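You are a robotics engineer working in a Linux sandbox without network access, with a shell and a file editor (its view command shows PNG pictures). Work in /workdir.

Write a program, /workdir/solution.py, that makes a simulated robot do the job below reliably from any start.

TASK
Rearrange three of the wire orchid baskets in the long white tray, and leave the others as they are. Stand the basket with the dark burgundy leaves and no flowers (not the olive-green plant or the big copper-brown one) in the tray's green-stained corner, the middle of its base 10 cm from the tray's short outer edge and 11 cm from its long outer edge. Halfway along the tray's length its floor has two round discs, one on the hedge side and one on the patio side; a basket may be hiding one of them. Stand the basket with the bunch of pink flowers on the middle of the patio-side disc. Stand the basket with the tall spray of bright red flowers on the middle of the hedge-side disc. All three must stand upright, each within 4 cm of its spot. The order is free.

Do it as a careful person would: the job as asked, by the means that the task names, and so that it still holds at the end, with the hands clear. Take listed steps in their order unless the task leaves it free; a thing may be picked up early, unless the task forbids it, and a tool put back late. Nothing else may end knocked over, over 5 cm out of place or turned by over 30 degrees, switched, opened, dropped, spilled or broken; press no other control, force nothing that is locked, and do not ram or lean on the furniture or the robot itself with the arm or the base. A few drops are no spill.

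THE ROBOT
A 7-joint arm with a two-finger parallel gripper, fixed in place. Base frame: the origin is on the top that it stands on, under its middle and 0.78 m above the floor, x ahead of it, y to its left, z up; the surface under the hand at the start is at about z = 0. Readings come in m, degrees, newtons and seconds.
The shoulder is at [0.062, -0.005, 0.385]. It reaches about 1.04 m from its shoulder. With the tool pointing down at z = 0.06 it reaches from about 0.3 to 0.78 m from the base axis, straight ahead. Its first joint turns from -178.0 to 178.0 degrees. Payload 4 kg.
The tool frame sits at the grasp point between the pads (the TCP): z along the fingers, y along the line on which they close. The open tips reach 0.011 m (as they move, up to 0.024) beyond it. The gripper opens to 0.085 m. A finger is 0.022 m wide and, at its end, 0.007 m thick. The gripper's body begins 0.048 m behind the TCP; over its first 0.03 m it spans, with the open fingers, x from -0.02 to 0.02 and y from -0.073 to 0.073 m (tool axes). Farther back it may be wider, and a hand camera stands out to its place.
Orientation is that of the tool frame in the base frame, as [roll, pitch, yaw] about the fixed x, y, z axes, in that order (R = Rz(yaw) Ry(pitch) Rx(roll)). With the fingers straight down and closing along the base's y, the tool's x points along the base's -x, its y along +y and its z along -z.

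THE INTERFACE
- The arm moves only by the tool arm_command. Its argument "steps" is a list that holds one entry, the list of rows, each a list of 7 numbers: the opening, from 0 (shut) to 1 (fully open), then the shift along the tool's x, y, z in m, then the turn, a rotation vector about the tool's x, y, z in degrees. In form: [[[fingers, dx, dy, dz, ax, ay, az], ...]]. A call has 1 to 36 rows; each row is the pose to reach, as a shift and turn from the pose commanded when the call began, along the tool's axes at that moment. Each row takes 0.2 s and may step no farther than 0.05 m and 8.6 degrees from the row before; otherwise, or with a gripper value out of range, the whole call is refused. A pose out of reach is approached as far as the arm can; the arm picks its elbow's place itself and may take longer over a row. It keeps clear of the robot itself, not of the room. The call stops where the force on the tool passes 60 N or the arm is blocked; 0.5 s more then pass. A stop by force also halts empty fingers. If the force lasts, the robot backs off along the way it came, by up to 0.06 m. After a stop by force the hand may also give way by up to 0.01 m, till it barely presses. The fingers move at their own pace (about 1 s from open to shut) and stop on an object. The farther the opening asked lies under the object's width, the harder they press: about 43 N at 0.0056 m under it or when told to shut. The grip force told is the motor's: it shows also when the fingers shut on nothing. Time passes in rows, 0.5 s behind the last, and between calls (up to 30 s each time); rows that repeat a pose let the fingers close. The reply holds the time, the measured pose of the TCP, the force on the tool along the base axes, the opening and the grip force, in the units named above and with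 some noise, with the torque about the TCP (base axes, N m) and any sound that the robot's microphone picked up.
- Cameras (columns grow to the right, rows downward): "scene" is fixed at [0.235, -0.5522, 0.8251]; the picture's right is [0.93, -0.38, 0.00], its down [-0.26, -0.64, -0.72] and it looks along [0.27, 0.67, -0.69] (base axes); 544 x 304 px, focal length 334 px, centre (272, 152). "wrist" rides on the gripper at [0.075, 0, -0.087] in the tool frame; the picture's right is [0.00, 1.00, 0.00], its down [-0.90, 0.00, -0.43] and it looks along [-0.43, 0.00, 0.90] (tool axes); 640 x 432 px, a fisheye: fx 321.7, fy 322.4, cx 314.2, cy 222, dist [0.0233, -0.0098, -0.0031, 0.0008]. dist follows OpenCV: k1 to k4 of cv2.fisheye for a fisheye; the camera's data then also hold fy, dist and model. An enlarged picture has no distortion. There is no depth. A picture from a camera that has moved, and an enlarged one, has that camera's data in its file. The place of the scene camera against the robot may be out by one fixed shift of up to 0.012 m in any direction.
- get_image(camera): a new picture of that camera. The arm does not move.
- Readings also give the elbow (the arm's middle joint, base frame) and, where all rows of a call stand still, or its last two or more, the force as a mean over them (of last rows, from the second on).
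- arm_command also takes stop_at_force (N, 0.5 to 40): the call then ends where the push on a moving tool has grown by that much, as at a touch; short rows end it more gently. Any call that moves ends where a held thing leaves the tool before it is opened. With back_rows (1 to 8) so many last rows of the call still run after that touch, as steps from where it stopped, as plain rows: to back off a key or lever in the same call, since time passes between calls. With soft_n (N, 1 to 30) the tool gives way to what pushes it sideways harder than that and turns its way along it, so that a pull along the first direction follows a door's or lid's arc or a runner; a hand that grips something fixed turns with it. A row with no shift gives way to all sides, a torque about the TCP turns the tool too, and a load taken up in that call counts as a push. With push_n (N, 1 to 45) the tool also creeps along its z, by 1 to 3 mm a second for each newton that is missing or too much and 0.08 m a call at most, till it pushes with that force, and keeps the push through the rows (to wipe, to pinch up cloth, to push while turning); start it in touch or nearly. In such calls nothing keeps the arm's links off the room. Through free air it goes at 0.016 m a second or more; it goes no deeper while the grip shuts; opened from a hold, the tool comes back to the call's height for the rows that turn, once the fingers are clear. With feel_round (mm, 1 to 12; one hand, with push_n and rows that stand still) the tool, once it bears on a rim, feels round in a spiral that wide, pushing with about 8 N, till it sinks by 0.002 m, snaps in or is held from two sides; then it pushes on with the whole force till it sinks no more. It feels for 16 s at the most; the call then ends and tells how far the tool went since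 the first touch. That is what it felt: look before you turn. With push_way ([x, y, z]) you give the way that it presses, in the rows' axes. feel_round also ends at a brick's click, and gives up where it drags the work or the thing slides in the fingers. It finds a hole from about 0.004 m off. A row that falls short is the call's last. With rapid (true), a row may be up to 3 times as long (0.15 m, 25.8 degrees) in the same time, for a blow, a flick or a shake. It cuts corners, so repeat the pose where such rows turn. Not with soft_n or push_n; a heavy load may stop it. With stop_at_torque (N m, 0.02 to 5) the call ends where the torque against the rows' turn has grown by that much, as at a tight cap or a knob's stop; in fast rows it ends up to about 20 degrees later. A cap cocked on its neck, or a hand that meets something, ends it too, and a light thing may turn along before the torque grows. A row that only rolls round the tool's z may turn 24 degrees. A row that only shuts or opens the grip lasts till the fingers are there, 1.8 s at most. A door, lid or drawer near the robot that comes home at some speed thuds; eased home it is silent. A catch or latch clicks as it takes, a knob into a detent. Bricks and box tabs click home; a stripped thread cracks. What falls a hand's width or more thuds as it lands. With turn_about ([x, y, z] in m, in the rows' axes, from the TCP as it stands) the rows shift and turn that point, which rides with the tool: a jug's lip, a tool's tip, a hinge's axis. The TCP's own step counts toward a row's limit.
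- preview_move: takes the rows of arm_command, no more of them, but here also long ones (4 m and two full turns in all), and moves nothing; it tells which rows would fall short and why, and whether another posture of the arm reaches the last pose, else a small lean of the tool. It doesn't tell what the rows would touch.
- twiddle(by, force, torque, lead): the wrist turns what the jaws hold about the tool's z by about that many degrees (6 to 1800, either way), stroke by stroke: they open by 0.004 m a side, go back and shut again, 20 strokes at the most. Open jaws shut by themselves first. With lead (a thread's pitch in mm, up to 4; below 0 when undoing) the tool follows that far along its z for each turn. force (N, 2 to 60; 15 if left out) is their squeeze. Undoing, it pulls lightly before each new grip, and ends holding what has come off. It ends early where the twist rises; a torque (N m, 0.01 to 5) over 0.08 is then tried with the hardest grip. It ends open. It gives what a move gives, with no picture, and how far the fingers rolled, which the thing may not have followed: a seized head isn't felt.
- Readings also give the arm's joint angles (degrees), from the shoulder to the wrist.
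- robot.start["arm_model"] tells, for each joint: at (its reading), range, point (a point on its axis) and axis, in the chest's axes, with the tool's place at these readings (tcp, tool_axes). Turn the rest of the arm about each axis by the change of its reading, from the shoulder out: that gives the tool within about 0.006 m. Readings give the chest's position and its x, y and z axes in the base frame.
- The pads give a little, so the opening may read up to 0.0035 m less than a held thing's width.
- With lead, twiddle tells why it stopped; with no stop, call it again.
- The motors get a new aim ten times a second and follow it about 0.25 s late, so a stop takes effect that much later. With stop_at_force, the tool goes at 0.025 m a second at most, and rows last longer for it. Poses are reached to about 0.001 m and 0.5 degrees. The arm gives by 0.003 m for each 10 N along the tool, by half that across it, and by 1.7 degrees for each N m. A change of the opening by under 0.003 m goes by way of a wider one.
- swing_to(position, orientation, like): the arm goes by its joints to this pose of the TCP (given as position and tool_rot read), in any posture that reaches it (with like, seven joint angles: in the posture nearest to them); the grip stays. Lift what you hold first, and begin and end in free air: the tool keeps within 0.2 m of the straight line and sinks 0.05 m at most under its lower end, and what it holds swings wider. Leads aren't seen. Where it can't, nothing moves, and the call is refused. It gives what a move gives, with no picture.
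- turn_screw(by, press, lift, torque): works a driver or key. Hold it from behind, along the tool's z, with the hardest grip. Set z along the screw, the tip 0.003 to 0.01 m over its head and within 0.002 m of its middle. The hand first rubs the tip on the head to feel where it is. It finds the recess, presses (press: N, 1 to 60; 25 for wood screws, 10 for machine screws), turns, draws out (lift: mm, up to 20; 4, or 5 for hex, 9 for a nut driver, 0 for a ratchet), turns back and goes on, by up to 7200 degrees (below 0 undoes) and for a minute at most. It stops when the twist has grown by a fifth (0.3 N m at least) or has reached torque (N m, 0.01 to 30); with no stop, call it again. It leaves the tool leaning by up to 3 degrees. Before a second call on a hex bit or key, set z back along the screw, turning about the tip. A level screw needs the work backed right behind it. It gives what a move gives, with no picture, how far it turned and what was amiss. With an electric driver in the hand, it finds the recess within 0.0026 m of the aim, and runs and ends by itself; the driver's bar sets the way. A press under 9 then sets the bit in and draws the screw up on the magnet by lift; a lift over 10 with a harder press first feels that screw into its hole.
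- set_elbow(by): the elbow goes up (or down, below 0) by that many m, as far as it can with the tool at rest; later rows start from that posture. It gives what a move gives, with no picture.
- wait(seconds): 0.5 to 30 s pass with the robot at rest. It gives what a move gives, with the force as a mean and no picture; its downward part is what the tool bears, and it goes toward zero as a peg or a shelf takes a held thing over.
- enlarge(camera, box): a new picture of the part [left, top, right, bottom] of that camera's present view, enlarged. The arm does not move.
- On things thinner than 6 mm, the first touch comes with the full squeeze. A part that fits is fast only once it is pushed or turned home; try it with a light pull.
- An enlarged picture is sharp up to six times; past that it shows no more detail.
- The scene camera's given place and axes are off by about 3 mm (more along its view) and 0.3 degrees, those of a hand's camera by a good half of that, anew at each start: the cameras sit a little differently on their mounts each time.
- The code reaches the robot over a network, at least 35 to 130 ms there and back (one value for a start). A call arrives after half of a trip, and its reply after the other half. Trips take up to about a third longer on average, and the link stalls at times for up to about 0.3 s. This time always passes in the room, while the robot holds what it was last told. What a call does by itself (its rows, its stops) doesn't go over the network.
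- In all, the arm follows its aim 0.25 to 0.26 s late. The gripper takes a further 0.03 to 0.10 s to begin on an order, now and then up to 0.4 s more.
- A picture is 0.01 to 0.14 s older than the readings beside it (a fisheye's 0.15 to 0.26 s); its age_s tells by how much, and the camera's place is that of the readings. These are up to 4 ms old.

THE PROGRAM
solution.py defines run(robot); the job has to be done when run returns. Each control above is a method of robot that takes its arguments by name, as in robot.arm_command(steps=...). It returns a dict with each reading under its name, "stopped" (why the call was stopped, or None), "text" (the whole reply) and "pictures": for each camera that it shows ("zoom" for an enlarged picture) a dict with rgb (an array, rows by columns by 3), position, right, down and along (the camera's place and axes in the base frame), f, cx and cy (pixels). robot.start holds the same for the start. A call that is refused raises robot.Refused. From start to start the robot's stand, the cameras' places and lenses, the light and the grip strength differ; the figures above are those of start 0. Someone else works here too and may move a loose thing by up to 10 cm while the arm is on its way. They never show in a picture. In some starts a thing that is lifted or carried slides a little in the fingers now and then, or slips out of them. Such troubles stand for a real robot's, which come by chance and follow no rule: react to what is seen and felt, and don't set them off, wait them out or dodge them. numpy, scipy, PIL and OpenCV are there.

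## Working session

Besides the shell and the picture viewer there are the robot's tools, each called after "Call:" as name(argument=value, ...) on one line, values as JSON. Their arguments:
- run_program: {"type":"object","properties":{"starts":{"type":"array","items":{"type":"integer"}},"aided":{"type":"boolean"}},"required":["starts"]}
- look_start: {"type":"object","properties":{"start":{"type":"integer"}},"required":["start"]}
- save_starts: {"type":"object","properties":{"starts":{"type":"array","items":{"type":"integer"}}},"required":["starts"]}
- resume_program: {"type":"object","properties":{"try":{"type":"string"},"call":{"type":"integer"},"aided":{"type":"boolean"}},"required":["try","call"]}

Start 0 reads:
clock: 0.0
position: [0.4554, 0.2677, 0.2819]
tool_rot: [180.0, 0.0, -180.0]
ft_force: [0.0, 0.3, -0.7]
moment: [0.01, 0.0, -0.03]
width: 0.0851
gripper_force: 0.1
joint angles: [18.9, 31.7, -23.4, 90.5, 13.9, 60.7, 134.0]
elbow: [0.2686, 0.0623, 0.742]
chest position: [0.0001, 0.0, 0.385]
chest axes: [[1.0, 0.0002, 0.0], [-0.0002, 1.0, 0.0], [0.0, 0.0, 1.0]]
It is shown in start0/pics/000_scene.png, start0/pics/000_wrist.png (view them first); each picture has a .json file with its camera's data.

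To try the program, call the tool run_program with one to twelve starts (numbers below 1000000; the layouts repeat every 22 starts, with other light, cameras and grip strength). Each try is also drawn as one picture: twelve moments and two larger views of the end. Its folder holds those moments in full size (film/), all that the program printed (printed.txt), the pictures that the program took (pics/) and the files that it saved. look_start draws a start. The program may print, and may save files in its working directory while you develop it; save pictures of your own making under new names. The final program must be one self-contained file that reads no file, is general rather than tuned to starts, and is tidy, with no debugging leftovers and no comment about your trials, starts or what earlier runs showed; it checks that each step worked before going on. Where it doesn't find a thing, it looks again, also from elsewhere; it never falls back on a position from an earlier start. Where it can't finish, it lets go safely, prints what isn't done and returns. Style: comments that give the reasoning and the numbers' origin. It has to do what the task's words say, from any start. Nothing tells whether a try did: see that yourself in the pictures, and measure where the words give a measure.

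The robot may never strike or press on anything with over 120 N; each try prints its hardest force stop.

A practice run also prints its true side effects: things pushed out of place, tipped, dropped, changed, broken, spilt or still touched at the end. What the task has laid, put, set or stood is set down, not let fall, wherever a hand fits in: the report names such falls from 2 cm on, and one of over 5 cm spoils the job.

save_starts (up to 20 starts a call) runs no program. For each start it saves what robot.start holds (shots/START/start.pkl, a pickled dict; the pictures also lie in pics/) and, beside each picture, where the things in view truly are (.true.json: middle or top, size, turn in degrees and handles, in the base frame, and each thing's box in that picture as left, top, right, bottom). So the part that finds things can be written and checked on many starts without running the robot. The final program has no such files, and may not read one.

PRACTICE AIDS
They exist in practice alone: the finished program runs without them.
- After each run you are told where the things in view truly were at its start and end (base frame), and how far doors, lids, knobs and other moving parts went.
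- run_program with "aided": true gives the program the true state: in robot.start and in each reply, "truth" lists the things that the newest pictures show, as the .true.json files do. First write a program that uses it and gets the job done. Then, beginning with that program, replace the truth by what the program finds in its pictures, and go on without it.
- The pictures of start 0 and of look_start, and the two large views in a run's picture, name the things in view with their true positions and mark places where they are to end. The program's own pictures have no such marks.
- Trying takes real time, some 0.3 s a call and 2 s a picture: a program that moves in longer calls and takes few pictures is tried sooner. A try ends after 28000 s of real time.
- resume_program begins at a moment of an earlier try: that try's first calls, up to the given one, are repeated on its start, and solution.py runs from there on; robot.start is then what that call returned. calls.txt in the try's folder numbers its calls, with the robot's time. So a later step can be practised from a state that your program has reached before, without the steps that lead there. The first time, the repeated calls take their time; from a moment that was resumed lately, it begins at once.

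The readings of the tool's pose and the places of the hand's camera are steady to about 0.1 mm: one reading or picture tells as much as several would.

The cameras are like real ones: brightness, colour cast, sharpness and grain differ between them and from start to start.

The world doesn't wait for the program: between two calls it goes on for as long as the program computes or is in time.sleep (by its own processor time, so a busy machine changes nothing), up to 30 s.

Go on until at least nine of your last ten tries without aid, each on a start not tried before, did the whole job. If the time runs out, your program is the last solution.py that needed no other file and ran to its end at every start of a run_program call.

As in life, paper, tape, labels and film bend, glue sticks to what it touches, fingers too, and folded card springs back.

```bash
cd /workdir && ls -laR . | head -50 && cat start0/pics/*.json && nproc && free -g && python3 -c "import cv2, numpy, scipy; print(cv2.__version__, numpy.__version__, scipy.__version__)"; pip list 2>/dev/null
```

```text
.:
total 16
drwxr-xr-x  4 agent agent 4096 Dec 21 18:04 .
drwxr-xr-x 22 root  root  4096 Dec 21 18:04 ..
drwxr-xr-x  2 agent agent 4096 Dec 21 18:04 pics
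drwxr-xr-x  3 agent agent 4096 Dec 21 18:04 start0

./pics:
total 8
drwxr-xr-x 2 agent agent 4096 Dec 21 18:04 .
drwxr-xr-x 4 agent agent 4096 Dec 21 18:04 ..

./start0:
total 12
drwxr-xr-x 3 agent agent 4096 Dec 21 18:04 .
drwxr-xr-x 4 agent agent 4096 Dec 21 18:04 ..
drwxr-xr-x 2 agent agent 4096 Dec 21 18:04 pics

./start0/pics:
total 696
drwxr-xr-x 2 agent agent   4096 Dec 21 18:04 .
drwxr-xr-x 3 agent agent   4096 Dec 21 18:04 ..
-rw-r--r-- 1 agent agent    196 Jan  1  1970 000_scene.json
-rw-r--r-- 1 agent agent 296786 Jan  1  1970 000_scene.png
-rw-r--r-- 1 agent agent    268 Jan  1  1970 000_wrist.json
-rw-r--r-- 1 agent agent 394683 Jan  1  1970 000_wrist.png
{"position": [0.235, -0.5522, 0.8251], "right": [0.9264, -0.3767, 0.0], "down": [-0.26, -0.6394, -0.7236], "along": [0.2726, 0.6703, -0.6902], "f": 334.0, "cx": 272.0, "cy": 152.0, "age_s": 0.105}{"position": [0.38, 0.2674, 0.3697], "right": [-0.0006, 1.0, -0.0], "down": [0.9027, 0.0005, 0.4304], "along": [0.4304, 0.0003, -0.9027], "f": 321.7, "cx": 314.2, "cy": 222.0, "fy": 322.4, "dist": [0.0233, -0.0098, -0.0031, 0.0008], "model": "fisheye", "age_s": 0.184}2
               total        used        free      shared  buff/cache   available
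Mem:               3           0           3           0           0           3
Swap:              0           0           0
4.12.0 2.3.5 1.16.1
```

View /workdir/start0/pics/000_scene.png

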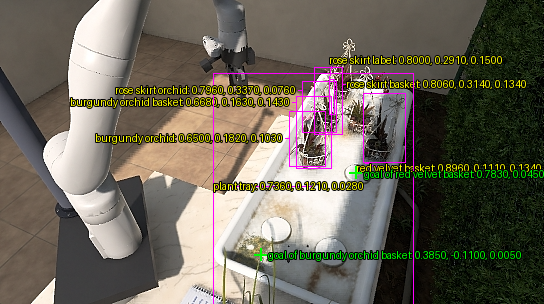

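View /workdir/start0/pics/000_wrist.png

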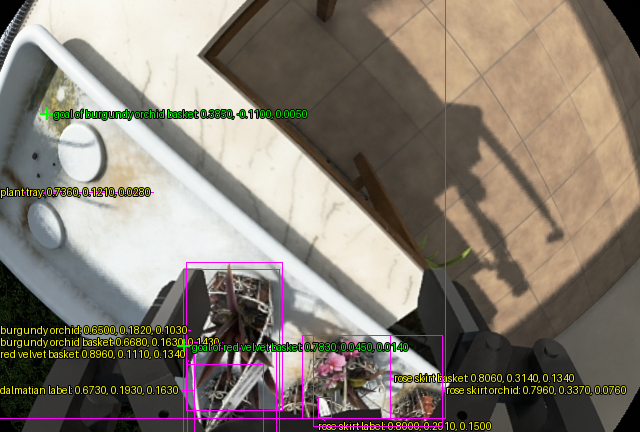

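Call:
save_starts(starts=[0,1,2,3,4,5,6,7,8,9,10,11])

```text
shots/0: start.pkl, pics/000_scene.true.json, pics/000_wrist.true.json
shots/1: start.pkl, pics/000_scene.true.json, pics/000_wrist.true.json
shots/2: start.pkl, pics/000_scene.true.json, pics/000_wrist.true.json
shots/3: start.pkl, pics/000_scene.true.json, pics/000_wrist.true.json
shots/4: start.pkl, pics/000_scene.true.json, pics/000_wrist.true.json
shots/5: start.pkl, pics/000_scene.true.json, pics/000_wrist.true.json
shots/6: start.pkl, pics/000_scene.true.json, pics/000_wrist.true.json
shots/7: start.pkl, pics/000_scene.true.json, pics/000_wrist.true.json
shots/8: start.pkl, pics/000_scene.true.json, pics/000_wrist.true.json
shots/9: start.pkl, pics/000_scene.true.json, pics/000_wrist.true.json
shots/10: start.pkl, pics/000_scene.true.json, pics/000_wrist.true.json
shots/11: start.pkl, pics/000_scene.true.json, pics/000_wrist.true.json
```

Call:
look_start(start=1)

```text
clock: 0.0
position: [0.4497, 0.0962, 0.383]
tool_rot: [180.0, 0.0, 180.0]
ft_force: [0.5, -0.1, 0.9]
moment: [-0.01, 0.0, 0.0]
width: 0.0853
gripper_force: 0.1
joint angles: [-24.2, 22.0, -53.2, 93.1, 18.2, 74.1, 147.9]
elbow: [0.1947, -0.0672, 0.7754]
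chest position: [0.0, 0.0001, 0.3849]
chest axes: [[1.0, 0.0, 0.0], [0.0, 1.0, 0.0], [0.0, 0.0, 1.0]]
pictures: runs/002_start1/pics/000_scene.png, runs/002_start1/pics/000_wrist.png
```

```bash
cd /workdir && ls -R shots/0 runs; cat shots/0/pics/000_scene.true.json; echo; cat shots/0/pics/000_wrist.true.json; echo; python3 -c "
import pickle
d=pickle.load(open('shots/0/start.pkl','rb'))
for k,v in d.items():
    if k!='pictures': print(k, v)
    else:
        for kk,vv in v.items(): print(kk, {a:(b if a!='rgb' else b.shape) for a,b in vv.items()})
"
```

```text
runs:
002_start1

runs/002_start1:
pics

runs/002_start1/pics:
000_scene.json
000_scene.png
000_wrist.json
000_wrist.png

shots/0:
pics
start.pkl

shots/0/pics:
000_scene.json
000_scene.png
000_scene.true.json
000_wrist.json
000_wrist.png
000_wrist.true.json
{"time_s": 0.0, "things": [{"name": "burgundy orchid basket", "centre": [0.668, 0.163, 0.143], "size": [0.104, 0.104, 0.259], "yaw": -102.0, "tilt": 0, "foot_top_z": [0.013, 0.272], "handles": [[0.668, 0.163, 0.237]], "box": [296, 96, 331, 168]}, {"name": "green tray corner", "top": [0.385, -0.11, 0.005], "size": [0.086, 0.13], "yaw": -135.0}, {"name": "red velvet basket", "centre": [0.896, 0.111, 0.134], "size": [0.104, 0.104, 0.259], "yaw": -127.0, "tilt": 0, "foot_top_z": [0.004, 0.263], "handles": [[0.91, 0.094, 0.228]], "box": [363, 93, 405, 162]}, {"name": "middle back tray disc", "top": [0.783, 0.045, 0.014], "size": [0.086, 0.086], "yaw": -135.0}, {"name": "rose skirt basket", "centre": [0.806, 0.314, 0.134], "size": [0.104, 0.104, 0.259], "yaw": -132.0, "tilt": 0, "foot_top_z": [0.004, 0.263], "handles": [[0.803, 0.308, 0.228]], "box": [314, 67, 342, 134]}, {"name": "dalmatian label", "centre": [0.673, 0.193, 0.163], "moves": "turns", "axis": [0.98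, -0.17, 0.0], "pivot": [0.668, 0.163, 0.23], "now": -0.1, "shut_open": [-35.0, 50.0]}, {"name": "burgundy orchid", "centre": [0.65, 0.182, 0.103], "size": [0.123, 0.127, 0.174], "yaw": -102.0, "tilt": 0, "foot_top_z": [0.016, 0.19], "box": [289, 111, 325, 166]}, {"name": "rose skirt label", "centre": [0.8, 0.291, 0.15], "moves": "turns", "axis": [-0.98, 0.17, 0.0], "pivot": [0.803, 0.308, 0.221], "now": -0.0, "shut_open": [-35.0, 50.0], "box": [329, 79, 334, 114]}, {"name": "plant tray", "centre": [0.736, 0.121, 0.028], "size": [1.0, 0.401, 0.056], "yaw": -135.0, "tilt": 0, "foot_top_z": [0.0, 0.056], "box": [213, 73, 413, 304]}, {"name": "rose skirt orchid", "centre": [0.796, 0.337, 0.076], "size": [0.181, 0.129, 0.136], "yaw": -132.0, "tilt": 0, "foot_top_z": [0.007, 0.144], "box": [302, 81, 336, 132]}]}
{"time_s": 0.0, "things": [{"name": "burgundy orchid basket", "centre": [0.668, 0.163, 0.143], "size": [0.104, 0.104, 0.259], "yaw": -102.0, "tilt": 0, "foot_top_z": [0.013, 0.272], "handles": [[0.668, 0.163, 0.237]], "box": [183, 269, 279, 440]}, {"name": "green tray corner", "top": [0.385, -0.11, 0.005], "size": [0.086, 0.13], "yaw": -135.0}, {"name": "red velvet basket", "centre": [0.896, 0.111, 0.134], "size": [0.104, 0.104, 0.259], "yaw": -127.0, "tilt": 0, "foot_top_z": [0.004, 0.263], "handles": [[0.91, 0.094, 0.228]], "box": [187, 364, 263, 435]}, {"name": "middle back tray disc", "top": [0.783, 0.045, 0.014], "size": [0.086, 0.086], "yaw": -135.0}, {"name": "rose skirt basket", "centre": [0.806, 0.314, 0.134], "size": [0.104, 0.104, 0.259], "yaw": -132.0, "tilt": 0, "foot_top_z": [0.004, 0.263], "handles": [[0.803, 0.308, 0.228]], "box": [302, 335, 390, 418]}, {"name": "dalmatian label", "centre": [0.673, 0.193, 0.163], "moves": "turns", "axis": [0.98, -0.17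, 0.0], "pivot": [0.668, 0.163, 0.23], "now": -0.1, "shut_open": [-35.0, 50.0], "box": [194, 348, 276, 438]}, {"name": "burgundy orchid", "centre": [0.65, 0.182, 0.103], "size": [0.123, 0.127, 0.174], "yaw": -102.0, "tilt": 0, "foot_top_z": [0.016, 0.19], "box": [186, 262, 282, 410]}, {"name": "rose skirt label", "centre": [0.8, 0.291, 0.15], "moves": "turns", "axis": [-0.98, 0.17, 0.0], "pivot": [0.803, 0.308, 0.221], "now": -0.0, "shut_open": [-35.0, 50.0], "box": [318, 397, 331, 417]}, {"name": "plant tray", "centre": [0.736, 0.121, 0.028], "size": [1.0, 0.401, 0.056], "yaw": -135.0, "tilt": 0, "foot_top_z": [0.0, 0.056], "box": [-16, -29, 445, 418]}, {"name": "rose skirt orchid", "centre": [0.796, 0.337, 0.076], "size": [0.181, 0.129, 0.136], "yaw": -132.0, "tilt": 0, "foot_top_z": [0.007, 0.144], "box": [313, 335, 442, 426]}]}
stopped None
text clock: 0.0
position: [0.4554, 0.2677, 0.2819]
tool_rot: [180.0, 0.0, -180.0]
ft_force: [0.0, 0.3, -0.7]
moment: [0.01, 0.0, -0.03]
width: 0.0851
gripper_force: 0.1
joint angles: [18.9, 31.7, -23.4, 90.5, 13.9, 60.7, 134.0]
elbow: [0.2686, 0.0623, 0.742]
chest position: [0.0001, 0.0, 0.385]
chest axes: [[1.0, 0.0002, 0.0], [-0.0002, 1.0, 0.0], [0.0, 0.0, 1.0]]
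clock 0.0
position [0.4554, 0.2677, 0.2819]
tool_rot [180.0, 0.0, -180.0]
ft_force [0.0, 0.3, -0.7]
moment [0.01, 0.0, -0.03]
width 0.0851
gripper_force 0.1
joint angles [18.9, 31.7, -23.4, 90.5, 13.9, 60.7, 134.0]
elbow [0.2686, 0.0623, 0.742]
chest position [0.0001, 0.0, 0.385]
chest axes [[1.0, 0.0002, 0.0], [-0.0002, 1.0, 0.0], [0.0, 0.0, 1.0]]
scene {'position': array([ 0.235 , -0.5522,  0.8251]), 'right': array([ 0.9264, -0.3767,  0.    ]), 'down': array([-0.26  , -0.6394, -0.7236]), 'along': array([ 0.2726,  0.6703, -0.6902]), 'f': 334.0, 'cx': 272.0, 'cy': 152.0, 'age_s': 0.105, 'rgb': (304, 544, 3)}
wrist {'position': array([0.38  , 0.2674, 0.3697]), 'right': array([-6.e-04,  1.e+00, -0.e+00]), 'down': array([9.027e-01, 5.000e-04, 4.304e-01]), 'along': array([ 4.304e-01,  3.000e-04, -9.027e-01]), 'f': 321.7, 'cx': 314.2, 'cy': 222.0, 'fy': 322.4, 'dist': array([ 0.0233, -0.0098, -0.0031,  0.0008]), 'model': 'fisheye', 'age_s': 0.184, 'rgb': (432, 640, 3)}
arm_model {'at': [18.89, 31.73, -23.43, 90.49, 13.88, 60.67, 133.99], 'range': [[-175.0, 175.0], [-126.0, 126.0], [-175.0, 175.0], [2.0, 145.0], [-175.0, 175.0], [-117.0, 117.0], [-175.0, 175.0]], 'point': [[0.06, 0.0, -0.1283], [0.0617, -0.0051, 0.0], [0.1685, 0.0247, 0.179], [0.2692, 0.0653, 0.3592], [0.3915, 0.2009, 0.2585], [0.4555, 0.2675, 0.2066], [0.4554, 0.2676, 0.0391]], 'axis': [[0.0, 0.0, 1.0], [-0.3237, 0.9462, 0.0], [-0.4976, -0.1702, -0.8506], [-0.617, 0.7587, 0.2091], [-0.6055, -0.6273, 0.4898], [-0.7195, 0.6944, 0.0], [-0.0001, 0.0, 1.0]], 'slides': [False, False, False, False, False, False, False], 'tcp': [0.4554, 0.2676, -0.1029], 'tool_axes': [[-1.0, -0.0002, -0.0001], [-0.0002, 1.0, 0.0], [0.0001, 0.0, -1.0]]}
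```

View /workdir/runs/002_start1/pics/000_scene.png

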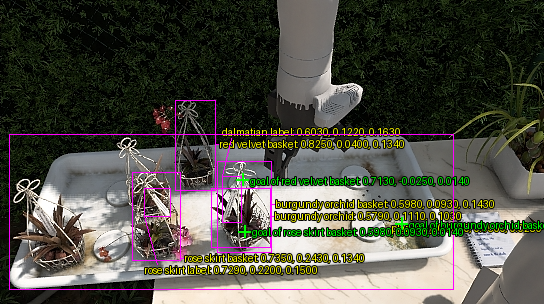

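Call:
save_starts(starts=[12,13,14,15,16,17,18,19,20,21,22,23])

```text
shots/12: start.pkl, pics/000_scene.true.json, pics/000_wrist.true.json
shots/13: start.pkl, pics/000_scene.true.json, pics/000_wrist.true.json
shots/14: start.pkl, pics/000_scene.true.json, pics/000_wrist.true.json
shots/15: start.pkl, pics/000_scene.true.json, pics/000_wrist.true.json
shots/16: start.pkl, pics/000_scene.true.json, pics/000_wrist.true.json
shots/17: start.pkl, pics/000_scene.true.json, pics/000_wrist.true.json
shots/18: start.pkl, pics/000_scene.true.json, pics/000_wrist.true.json
shots/19: start.pkl, pics/000_scene.true.json, pics/000_wrist.true.json
shots/20: start.pkl, pics/000_scene.true.json, pics/000_wrist.true.json
shots/21: start.pkl, pics/000_scene.true.json, pics/000_wrist.true.json
shots/22: start.pkl, pics/000_scene.true.json, pics/000_wrist.true.json
shots/23: start.pkl, pics/000_scene.true.json, pics/000_wrist.true.json
```

```bash
cd /workdir && mkdir -p dev && cat > dev/mont.py <<'E'
import sys, cv2, numpy as np
def mont(files, cols, out, scale=1.0, labels=None):
    ims=[cv2.imread(f) if isinstance(f,str) else f for f in files]
    ims=[cv2.resize(i,None,fx=scale,fy=scale,interpolation=cv2.INTER_CUBIC if scale>1 else cv2.INTER_AREA) for i in ims]
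    h=max(i.shape[0] for i in ims); w=max(i.shape[1] for i in ims)
    rows=(len(ims)+cols-1)//cols
    M=np.zeros((rows*h,cols*w,3),np.uint8)
    for k,i in enumerate(ims):
        r,c=divmod(k,cols); M[r*h:r*h+i.shape[0],c*w:c*w+i.shape[1]]=i
        if labels: cv2.putText(M,str(labels[k]),(c*w+4,r*h+18),0,0.6,(0,255,255),2)
    cv2.imwrite(out,M)
if __name__=='__main__':
    mont(sys.argv[4:],int(sys.argv[2]),sys.argv[1],float(sys.argv[3]))
E
python3 -c "
import sys; sys.path.insert(0,'dev')
from mont import mont
mont([f'shots/{i}/pics/000_scene.png' for i in range(12)],3,'dev/a.png',1,list(range(12)))
mont([f'shots/{i}/pics/000_wrist.png' for i in range(12)],3,'dev/b.png',0.85,list(range(12)))
"
```

```text
(no output)
```

View /workdir/dev/a.png

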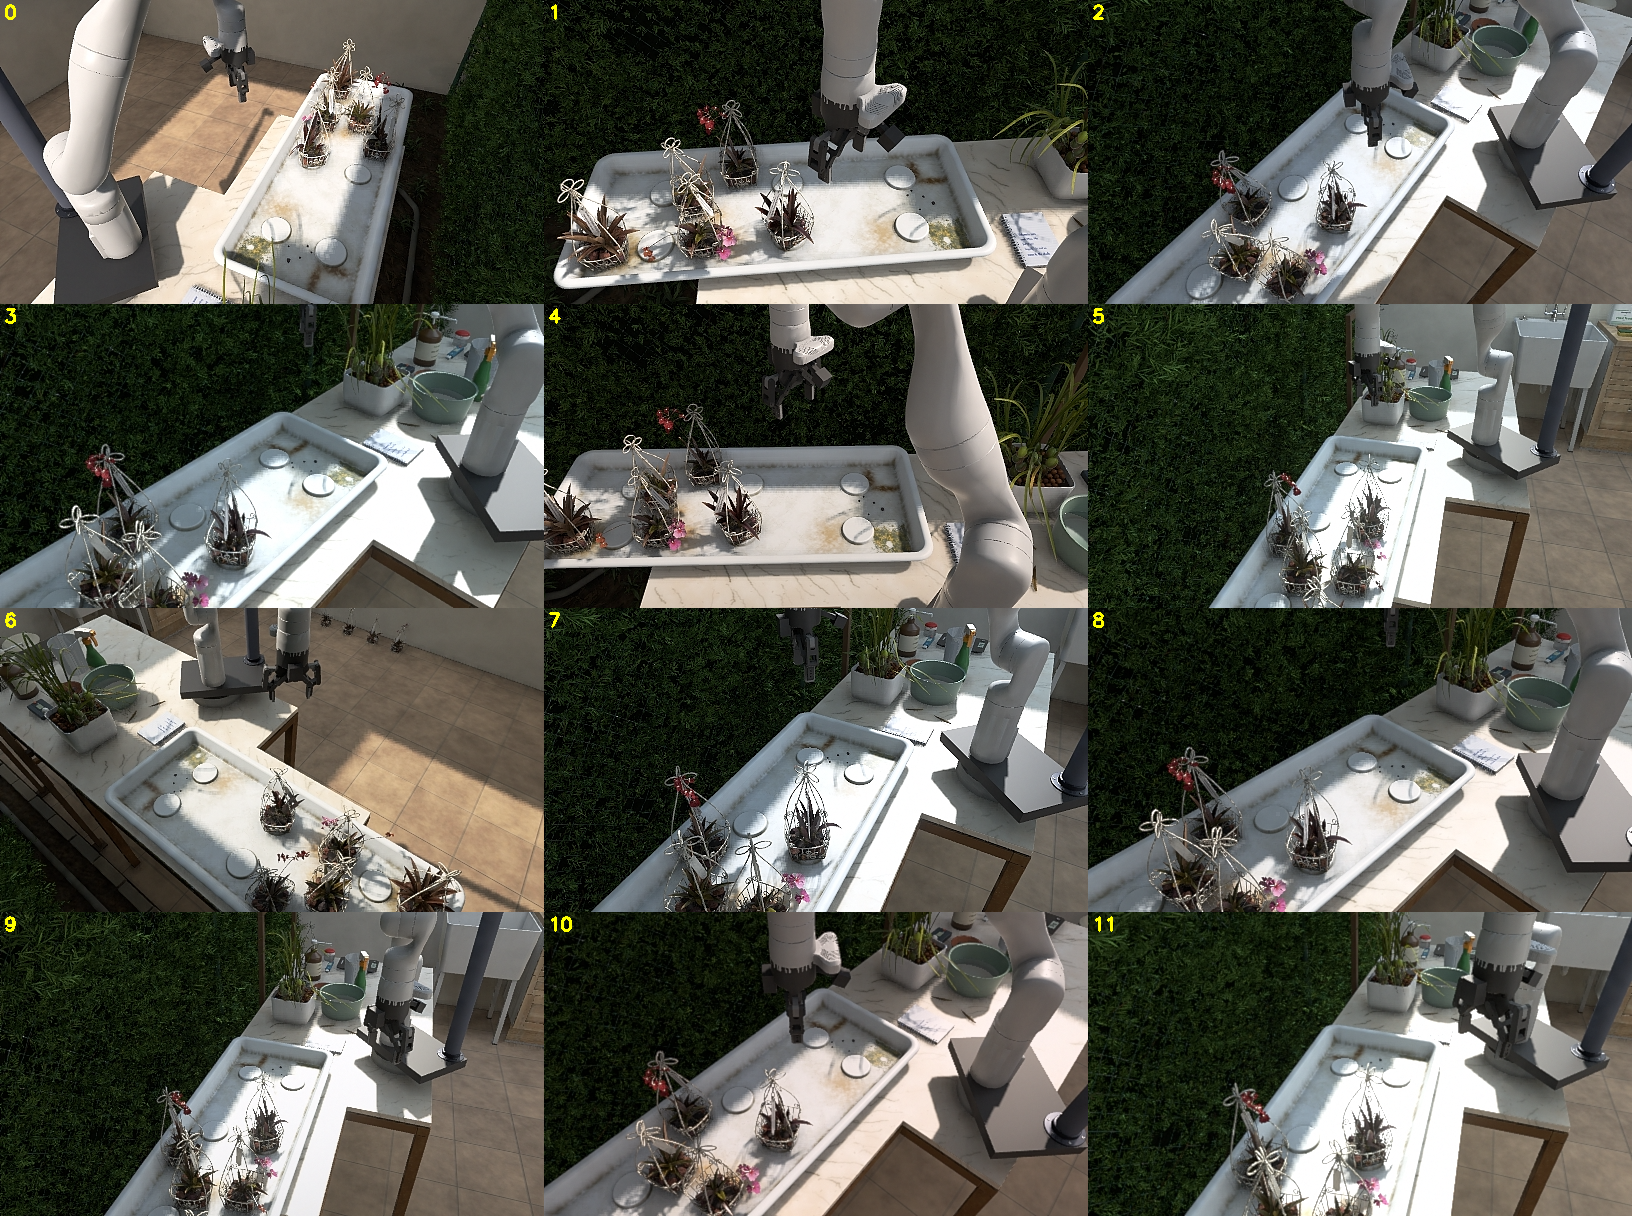

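View /workdir/dev/b.png

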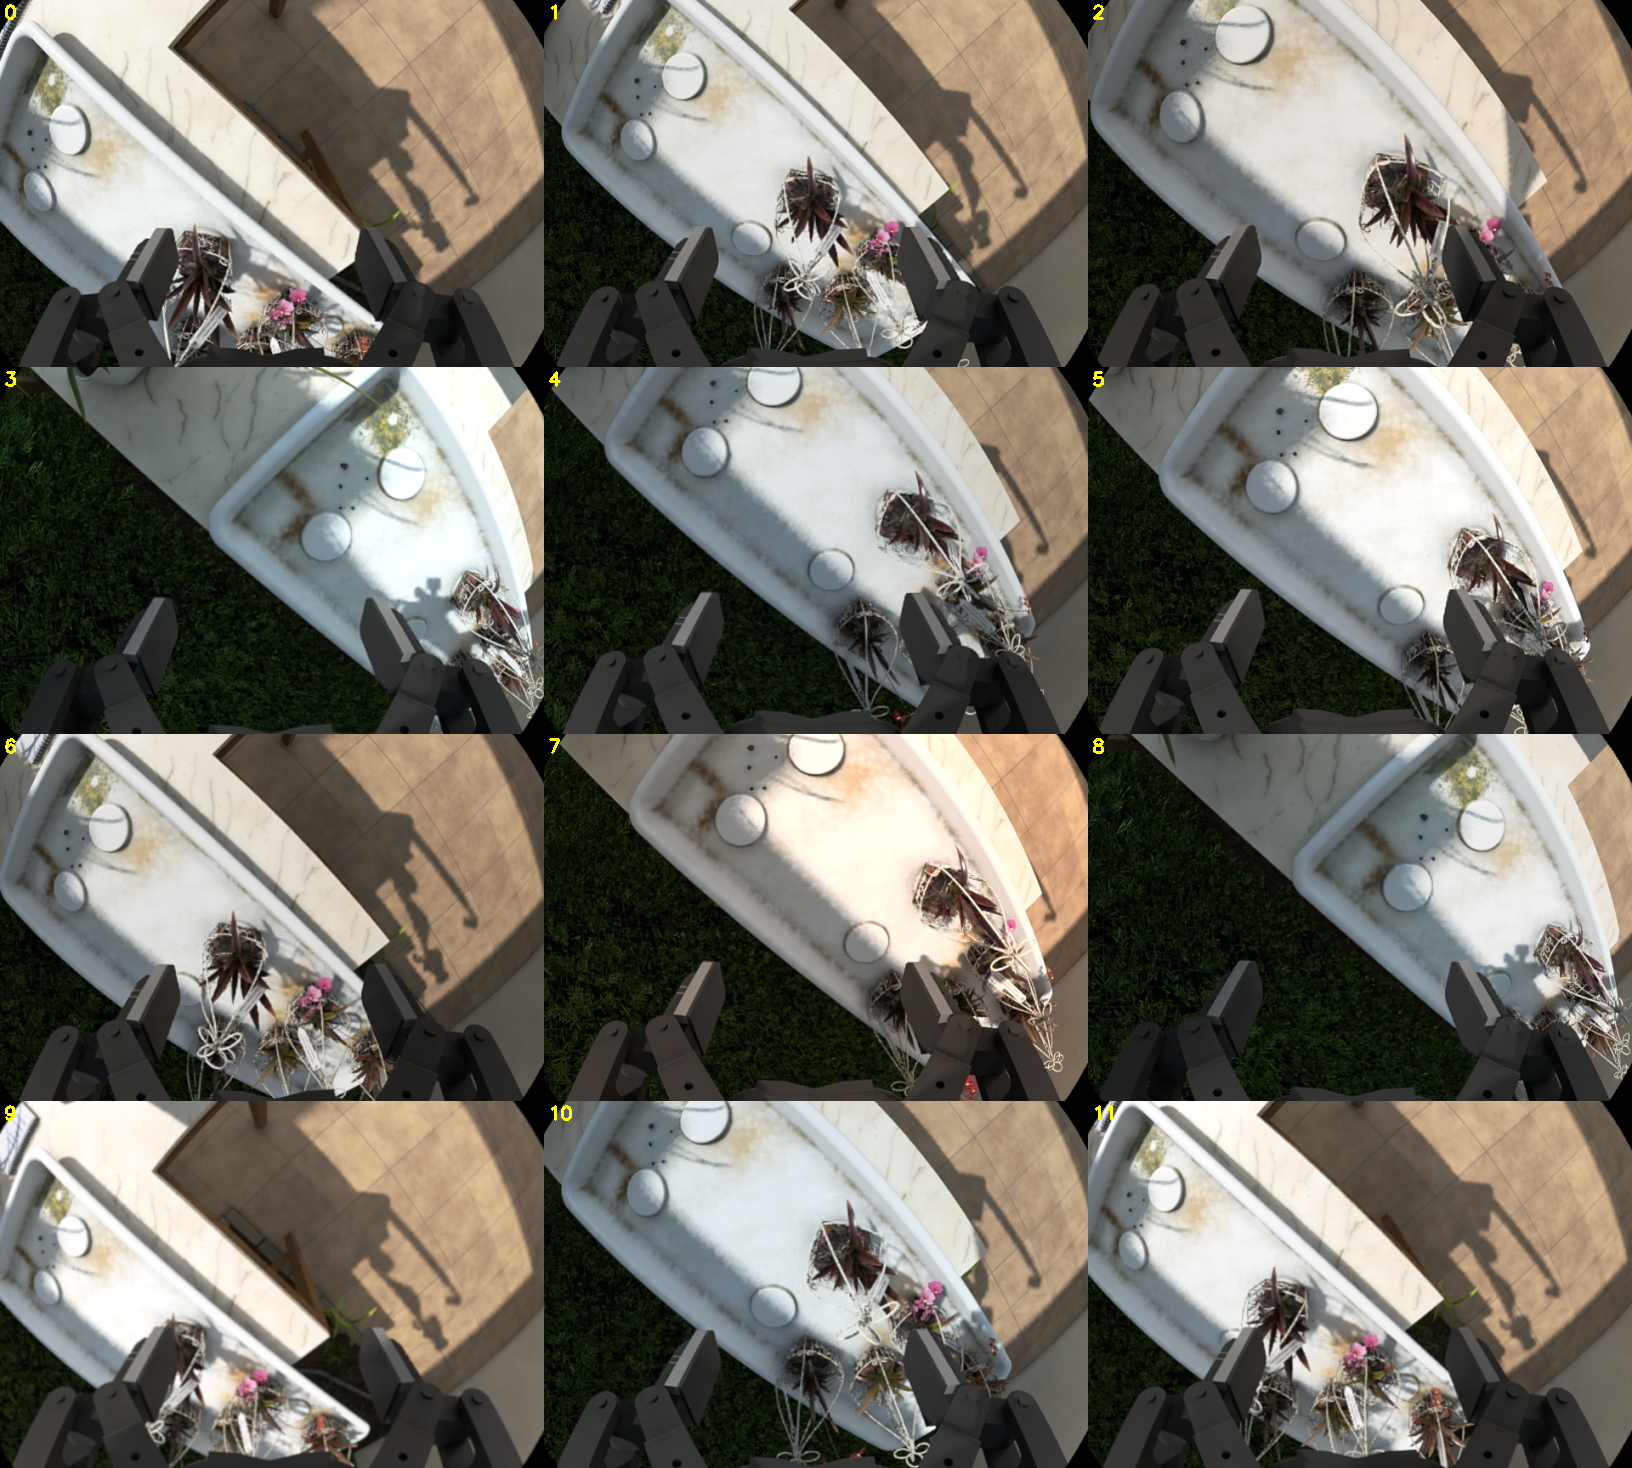

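```bash
cd /workdir && cat > dev/tab.py <<'E'
import json, numpy as np, pickle,sys
names=set()
for s in range(24):
    T={}
    for c in ('scene','wrist'):
        for t in json.load(open(f'shots/{s}/pics/000_{c}.true.json'))['things']:
            T[t['name']]=t; names.add(t['name'])
    d=pickle.load(open(f'shots/{s}/start.pkl','rb'))
    tr=T['plant tray']; c=np.array(tr['centre'][:2]); a=np.radians(tr['yaw']+180)
    R=np.array([[np.cos(a),np.sin(a)],[-np.sin(a),np.cos(a)]])
    L=lambda p:np.round(R@(np.array(p[:2])-c),3)
    print(s,'tray',tr['centre'],tr['yaw'],tr['foot_top_z'],'tcp',d['position'],'cam',d['pictures']['scene']['position'].round(2),d['pictures']['scene']['f'],d['pictures']['wrist']['f'])
    o=''
    for n,t in sorted(T.items()):
        if 'basket' in n: o+=f"  {n[:6]} {L(t['centre'])} y{t['yaw']-tr['yaw']:.0f} z{t['foot_top_z'][0]} h{L(t['handles'][0])-L(t['centre']) if 'handles' in t else ''}"
    print(o)
    if s<3: print('   ',[(n,L(t['top']),t['top'][2]) for n,t in T.items() if 'top' in t])
print(names)
E
python3 dev/tab.py
```

```text
0 tray [0.736, 0.121, 0.028] -135.0 [0.0, 0.056] tcp [0.4554, 0.2677, 0.2819] cam [ 0.24 -0.55  0.83] 334.0 321.7
  burgun [-0.018  0.078] y33 z0.013 h[0. 0.]  red ve [ 0.106 -0.12 ] y8 z0.004 h[-0.002 -0.022]  rose s [0.186 0.087] y3 z0.004 h[-0.006 -0.002]
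    [('green tray corner', array([-0.412,  0.085]), 0.005), ('middle back tray disc', array([-0.021, -0.087]), 0.014)]
1 tray [0.666, 0.05, 0.028] -135.0 [0.0, 0.056] tcp [0.4497, 0.0962, 0.383] cam [0.18 0.49 0.88] 417.6 321.7
  burgun [-0.018  0.078] y33 z0.013 h[0. 0.]  red ve [ 0.105 -0.12 ] y8 z0.004 h[-0.002 -0.021]  rose s [0.185 0.088] y3 z0.004 h[-0.006 -0.002]
    [('green tray corner', array([-0.411,  0.086]), 0.005), ('middle back tray disc', array([-0.02 , -0.086]), 0.014), ('middle front tray disc', array([-0.018,  0.078]), 0.014)]
2 tray [0.701, 0.085, 0.028] -135.0 [0.0, 0.056] tcp [0.5396, 0.0665, 0.301] cam [0.64 0.59 0.89] 357.3 321.7
  burgun [-0.018  0.078] y33 z0.013 h[0. 0.]  red ve [ 0.106 -0.119] y8 z0.004 h[-0.001 -0.022]  rose s [0.187 0.088] y3 z0.004 h[-0.007 -0.002]
    [('green tray corner', array([-0.411,  0.086]), 0.005), ('middle back tray disc', array([-0.02 , -0.086]), 0.014), ('middle front tray disc', array([-0.018,  0.078]), 0.014)]Traceback (most recent call last):
  File "/workdir/dev/tab.py", line 9, in <module>
    tr=T['plant tray']; c=np.array(tr['centre'][:2]); a=np.radians(tr['yaw']+180)
       ~^^^^^^^^^^^^^^
KeyError: 'plant tray'
```

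```bash
cd /workdir && sed -i "s/    tr=T\['plant tray'\]/    if 'plant tray' not in T: print(s,'no tray',[(n,t.get('centre',t.get('top'))) for n,t in T.items()]); continue\n    tr=T['plant tray']/" dev/tab.py && python3 dev/tab.py
```

```text
0 tray [0.736, 0.121, 0.028] -135.0 [0.0, 0.056] tcp [0.4554, 0.2677, 0.2819] cam [ 0.24 -0.55  0.83] 334.0 321.7
  burgun [-0.018  0.078] y33 z0.013 h[0. 0.]  red ve [ 0.106 -0.12 ] y8 z0.004 h[-0.002 -0.022]  rose s [0.186 0.087] y3 z0.004 h[-0.006 -0.002]
    [('green tray corner', array([-0.412,  0.085]), 0.005), ('middle back tray disc', array([-0.021, -0.087]), 0.014)]
1 tray [0.666, 0.05, 0.028] -135.0 [0.0, 0.056] tcp [0.4497, 0.0962, 0.383] cam [0.18 0.49 0.88] 417.6 321.7
  burgun [-0.018  0.078] y33 z0.013 h[0. 0.]  red ve [ 0.105 -0.12 ] y8 z0.004 h[-0.002 -0.021]  rose s [0.185 0.088] y3 z0.004 h[-0.006 -0.002]
    [('green tray corner', array([-0.411,  0.086]), 0.005), ('middle back tray disc', array([-0.02 , -0.086]), 0.014), ('middle front tray disc', array([-0.018,  0.078]), 0.014)]
2 tray [0.701, 0.085, 0.028] -135.0 [0.0, 0.056] tcp [0.5396, 0.0665, 0.301] cam [0.64 0.59 0.89] 357.3 321.7
  burgun [-0.018  0.078] y33 z0.013 h[0. 0.]  red ve [ 0.106 -0.119] y8 z0.004 h[-0.001 -0.022]  rose s [0.187 0.088] y3 z0.004 h[-0.007 -0.002]
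    [('green tray corner', array([-0.411,  0.086]), 0.005), ('middle back tray disc', array([-0.02 , -0.086]), 0.014), ('middle front tray disc', array([-0.018,  0.078]), 0.014)]
3 no tray [('burgundy orchid basket', [0.668, 0.163, 0.143]), ('green tray corner', [0.385, -0.11, 0.005]), ('red velvet basket', [0.896, 0.111, 0.134]), ('middle back tray disc', [0.783, 0.045, 0.014]), ('rose skirt basket', [0.806, 0.314, 0.134]), ('middle front tray disc', [0.668, 0.163, 0.014]), ('long orchid leaf', [0.308, -0.417, 0.205])]
4 tray [0.666, 0.05, 0.028] -135.0 [0.0, 0.056] tcp [0.5395, -0.0647, 0.3709] cam [0.04 0.39 0.86] 390.4 321.7
  burgun [-0.018  0.078] y33 z0.013 h[0. 0.]  red ve [ 0.105 -0.12 ] y8 z0.004 h[-0.002 -0.021]  rose s [0.185 0.088] y3 z0.004 h[-0.006 -0.002]
5 tray [0.701, 0.085, 0.028] -135.0 [0.0, 0.056] tcp [0.5171, -0.0789, 0.3336] cam [1.13 0.93 0.83] 417.6 321.7
  burgun [-0.018  0.078] y33 z0.013 h[0. 0.]  red ve [ 0.106 -0.119] y8 z0.004 h[-0.001 -0.022]  rose s [0.187 0.088] y3 z0.004 h[-0.007 -0.002]
6 tray [0.736, 0.121, 0.028] -135.0 [0.0, 0.056] tcp [0.4969, 0.2202, 0.3522] cam [1.18 0.08 0.91] 339.5 321.7
  burgun [-0.018  0.078] y33 z0.013 h[0. 0.]  red ve [ 0.106 -0.12 ] y8 z0.004 h[-0.002 -0.022]  rose s [0.186 0.087] y3 z0.004 h[-0.006 -0.002]
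7 tray [0.666, 0.05, 0.028] -135.0 [0.0, 0.056] tcp [0.5354, -0.1306, 0.3591] cam [0.76 0.66 0.74] 392.2 321.7
  burgun [-0.018  0.079] y33 z0.013 h[0. 0.]  red ve [ 0.106 -0.119] y8 z0.004 h[-0.003 -0.022]  rose s [0.185 0.088] y3 z0.004 h[-0.006 -0.002]
8 no tray [('burgundy orchid basket', [0.633, 0.128, 0.143]), ('green tray corner', [0.35, -0.145, 0.005]), ('red velvet basket', [0.86, 0.076, 0.134]), ('middle back tray disc', [0.748, 0.01, 0.014]), ('rose skirt basket', [0.771, 0.279, 0.134]), ('middle front tray disc', [0.633, 0.128, 0.014]), ('long orchid leaf', [0.272, -0.453, 0.205])]
9 no tray [('burgundy orchid basket', [0.668, 0.163, 0.143]), ('green tray corner', [0.385, -0.11, 0.005]), ('red velvet basket', [0.896, 0.111, 0.134]), ('middle back tray disc', [0.783, 0.045, 0.014]), ('rose skirt basket', [0.806, 0.314, 0.134]), ('middle front tray disc', [0.668, 0.163, 0.014]), ('dalmatian label', [0.673, 0.193, 0.163]), ('burgundy orchid', [0.65, 0.182, 0.103]), ('rose skirt label', [0.8, 0.291, 0.15])]
10 tray [0.666, 0.05, 0.028] -135.0 [0.0, 0.056] tcp [0.5417, 0.0443, 0.3599] cam [0.54 0.58 0.88] 385.4 321.7
  burgun [-0.018  0.079] y33 z0.013 h[0. 0.]  red ve [ 0.106 -0.119] y8 z0.004 h[-0.003 -0.022]  rose s [0.185 0.088] y3 z0.004 h[-0.006 -0.002]
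11 tray [0.701, 0.085, 0.028] -135.0 [0.0, 0.056] tcp [0.4794, 0.2559, 0.3544] cam [0.94 0.65 0.7 ] 381.9 321.7
  burgun [-0.018  0.078] y33 z0.013 h[0. 0.]  red ve [ 0.106 -0.119] y8 z0.004 h[-0.001 -0.022]  rose s [0.187 0.088] y3 z0.004 h[-0.007 -0.002]
12 tray [0.736, 0.121, 0.028] -135.0 [0.0, 0.056] tcp [0.5043, 0.213, 0.3371] cam [1.16 0.54 0.7 ] 374.8 321.7
  burgun [-0.018  0.078] y33 z0.013 h[0. 0.]  red ve [ 0.106 -0.12 ] y8 z0.004 h[-0.002 -0.022]  rose s [0.186 0.087] y3 z0.004 h[-0.006 -0.002]
13 tray [0.666, 0.05, 0.028] -135.0 [0.0, 0.056] tcp [0.5435, -0.0126, 0.2786] cam [0.42 0.54 0.91] 417.6 321.7
  burgun [-0.018  0.079] y33 z0.013 h[0. 0.]  red ve [ 0.106 -0.119] y8 z0.004 h[-0.003 -0.022]  rose s [0.185 0.088] y3 z0.004 h[-0.006 -0.002]
14 tray [0.701, 0.085, 0.028] -135.0 [0.0, 0.056] tcp [0.5414, -0.0444, 0.3331] cam [0.51 0.92 1.06] 417.6 321.7
  burgun [-0.018  0.078] y33 z0.013 h[0. 0.]  red ve [ 0.106 -0.119] y8 z0.004 h[-0.002 -0.023]  rose s [0.187 0.088] y3 z0.004 h[-0.007 -0.002]
15 no tray [('burgundy orchid basket', [0.597, 0.093, 0.143]), ('green tray corner', [0.315, -0.18, 0.005]), ('red velvet basket', [0.825, 0.041, 0.134]), ('middle back tray disc', [0.713, -0.025, 0.014]), ('rose skirt basket', [0.735, 0.243, 0.134]), ('middle front tray disc', [0.597, 0.093, 0.014]), ('long orchid leaf', [0.237, -0.488, 0.205])]
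16 no tray [('burgundy orchid basket', [0.633, 0.128, 0.143]), ('green tray corner', [0.35, -0.145, 0.005]), ('red velvet basket', [0.86, 0.076, 0.134]), ('middle back tray disc', [0.748, 0.01, 0.014]), ('rose skirt basket', [0.771, 0.279, 0.134]), ('middle front tray disc', [0.633, 0.128, 0.014]), ('dalmatian label', [0.638, 0.158, 0.163]), ('burgundy orchid', [0.614, 0.146, 0.103])]
17 tray [0.666, 0.05, 0.028] -135.0 [0.0, 0.056] tcp [0.5343, 0.0531, 0.3089] cam [0.61 0.64 0.81] 395.9 321.7
  burgun [-0.018  0.079] y33 z0.013 h[0. 0.]  red ve [ 0.106 -0.119] y8 z0.004 h[-0.003 -0.022]  rose s [0.185 0.088] y3 z0.004 h[-0.006 -0.002]
18 no tray [('burgundy orchid basket', [0.633, 0.128, 0.143]), ('green tray corner', [0.35, -0.145, 0.005]), ('red velvet basket', [0.86, 0.076, 0.134]), ('middle back tray disc', [0.748, 0.01, 0.014]), ('rose skirt basket', [0.771, 0.279, 0.134]), ('middle front tray disc', [0.633, 0.128, 0.014]), ('rose skirt label', [0.765, 0.255, 0.15]), ('burgundy orchid', [0.614, 0.146, 0.103])]
19 tray [0.701, 0.085, 0.028] -135.0 [0.0, 0.056] tcp [0.4717, 0.3115, 0.3149] cam [1.08 0.17 0.91] 304.3 321.7
  burgun [-0.018  0.078] y33 z0.013 h[0. 0.]  red ve [ 0.106 -0.119] y8 z0.004 h[-0.002 -0.023]  rose s [0.187 0.088] y3 z0.004 h[-0.007 -0.002]
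20 no tray [('burgundy orchid basket', [0.633, 0.128, 0.143]), ('green tray corner', [0.35, -0.145, 0.005]), ('red velvet basket', [0.86, 0.076, 0.134]), ('middle back tray disc', [0.748, 0.01, 0.014]), ('rose skirt basket', [0.771, 0.279, 0.134]), ('middle front tray disc', [0.633, 0.128, 0.014]), ('dalmatian label', [0.638, 0.158, 0.163]), ('rose skirt label', [0.765, 0.255, 0.15]), ('burgundy orchid', [0.614, 0.146, 0.103]), ('golden fan label', [0.868, 0.216, 0.15])]
21 tray [0.701, 0.085, 0.028] -135.0 [0.0, 0.056] tcp [0.5197, -0.1346, 0.3317] cam [1.17 0.3  0.81] 347.4 321.7
  burgun [-0.018  0.078] y33 z0.013 h[0. 0.]  red ve [ 0.106 -0.119] y8 z0.004 h[-0.001 -0.022]  rose s [0.187 0.088] y3 z0.004 h[-0.007 -0.002]
22 no tray [('burgundy orchid basket', [0.668, 0.163, 0.143]), ('green tray corner', [0.385, -0.11, 0.005]), ('red velvet basket', [0.896, 0.111, 0.134]), ('middle back tray disc', [0.783, 0.045, 0.014]), ('rose skirt basket', [0.806, 0.314, 0.134]), ('middle front tray disc', [0.668, 0.163, 0.014]), ('dalmatian label', [0.673, 0.193, 0.163]), ('burgundy orchid', [0.65, 0.182, 0.103])]
23 no tray [('burgundy orchid basket', [0.597, 0.093, 0.143]), ('green tray corner', [0.315, -0.18, 0.005]), ('red velvet basket', [0.825, 0.041, 0.134]), ('middle back tray disc', [0.713, -0.025, 0.014]), ('rose skirt basket', [0.735, 0.243, 0.134]), ('middle front tray disc', [0.597, 0.093, 0.014]), ('dalmatian label', [0.603, 0.122, 0.163]), ('rose skirt label', [0.729, 0.22, 0.15])]
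{'green tray corner', 'plant tray', 'lava crumb', 'red velvet label', 'rose skirt orchid', 'dalmatian label', 'golden fan label', 'long orchid leaf', 'lava stone', 'middle front tray disc', 'red velvet basket', 'burgundy orchid basket', 'rose skirt basket', 'burgundy orchid', 'middle back tray disc', 'red velvet orchid', 'rose skirt label'}
```

```bash
cd /workdir && cat > dev/motion.py <<'E'
import numpy as np, pickle
from scipy.spatial.transform import Rotation as Rot
def rot_of(r): return Rot.from_euler('xyz', r['tool_rot'], degrees=True).as_matrix()
def tool_frame(heading, tilt):
    h,t=np.radians(heading),np.radians(tilt)
    f=np.array([np.cos(h),np.sin(h),0]); up=np.array([0,0,1.])
    z=np.sin(t)*f-np.cos(t)*up; x=np.cos(t)*f+np.sin(t)*up
    return np.column_stack([x,np.cross(z,x),z])
class Arm:
    def __init__(s,robot): s.r=robot; s.last=robot.start; s.grip=1.0; s.log=[]
    @property
    def p(s): return np.array(s.last['position'])
    @property
    def R(s): return rot_of(s.last)
    def move(s,p,R=None,step=0.04,turn=8,**kw):
        p0,R0=s.p,s.R
        R=R0 if R is None else R
        d=R0.T@(np.array(p)-p0); w=Rot.from_matrix(R0.T@R).as_rotvec(degrees=True)
        n=max(1,int(np.ceil(max(np.linalg.norm(d)/step,np.linalg.norm(w)/turn))))
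        rows=[[s.grip,*(d*k/n),*(w*k/n)] for k in range(1,min(n,36)+1)]
        s.last=s.r.arm_command(steps=[[[float(v) for v in r] for r in rows]],**kw)
        if n>36 and not s.last['stopped']: return s.move(p,R,step,turn,**kw)
        return s.last
    def swing(s,p,R,like=None):
        kw={} if like is None else dict(like=like)
        s.last=s.r.swing_to(position=[float(v) for v in p],orientation=[float(v) for v in Rot.from_matrix(R).as_euler('xyz',degrees=True)],**kw); return s.last
E
cat dev/motion.py > solution.py; cat >> solution.py <<'E'
def run(robot):
    a=Arm(robot); pics=[]
    r=robot.enlarge(camera='scene',box=[0,80,272,304]); print(r['text']); print({k:(v.shape if k=='rgb' else v) for k,v in r['pictures']['zoom'].items()})
    r=robot.enlarge(camera='scene',box=[190,150,290,260]); print({k:(v.shape if k=='rgb' else v) for k,v in r['pictures']['zoom'].items()})
    r=robot.enlarge(camera='scene',box=[140,90,240,200])
    r=robot.enlarge(camera='scene',box=[240,0,400,200])
    r=a.move([0.45,0.1,0.45]); print(r['text'], r['pictures'].keys())
    r=a.swing([0.45,0.05,0.45],tool_frame(10,45)); print(r['text'])
    r=robot.get_image(camera='wrist'); print(r['text'])
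    r=robot.get_image(camera='scene')
    r=robot.enlarge(camera='wrist',box=[160,108,480,324]); print(r['text']);print({k:(v.shape if k=='rgb' else v) for k,v in r['pictures']['zoom'].items()})
    r=a.move([0.48,0.03,0.30],tool_frame(25,70)); print(r['text'])
    r=robot.get_image(camera='wrist')
    r=robot.get_image(camera='scene')
    r=robot.enlarge(camera='wrist',box=[160,108,480,324])
    r=a.move([0.48,0.03,0.45],tool_frame(25,70)); print(r['text'])
    r=a.move([0.7,0.1,0.45],tool_frame(10,30)); print(r['text'])
    r=robot.get_image(camera='wrist')
    r=robot.enlarge(camera='wrist',box=[100,50,540,350])
    r=a.move([0.4,-0.1,0.35],tool_frame(45,25)); print(r['text'])
    r=robot.get_image(camera='wrist')
    r=robot.enlarge(camera='wrist',box=[100,50,540,350])
E
```

```text
(no output)
```

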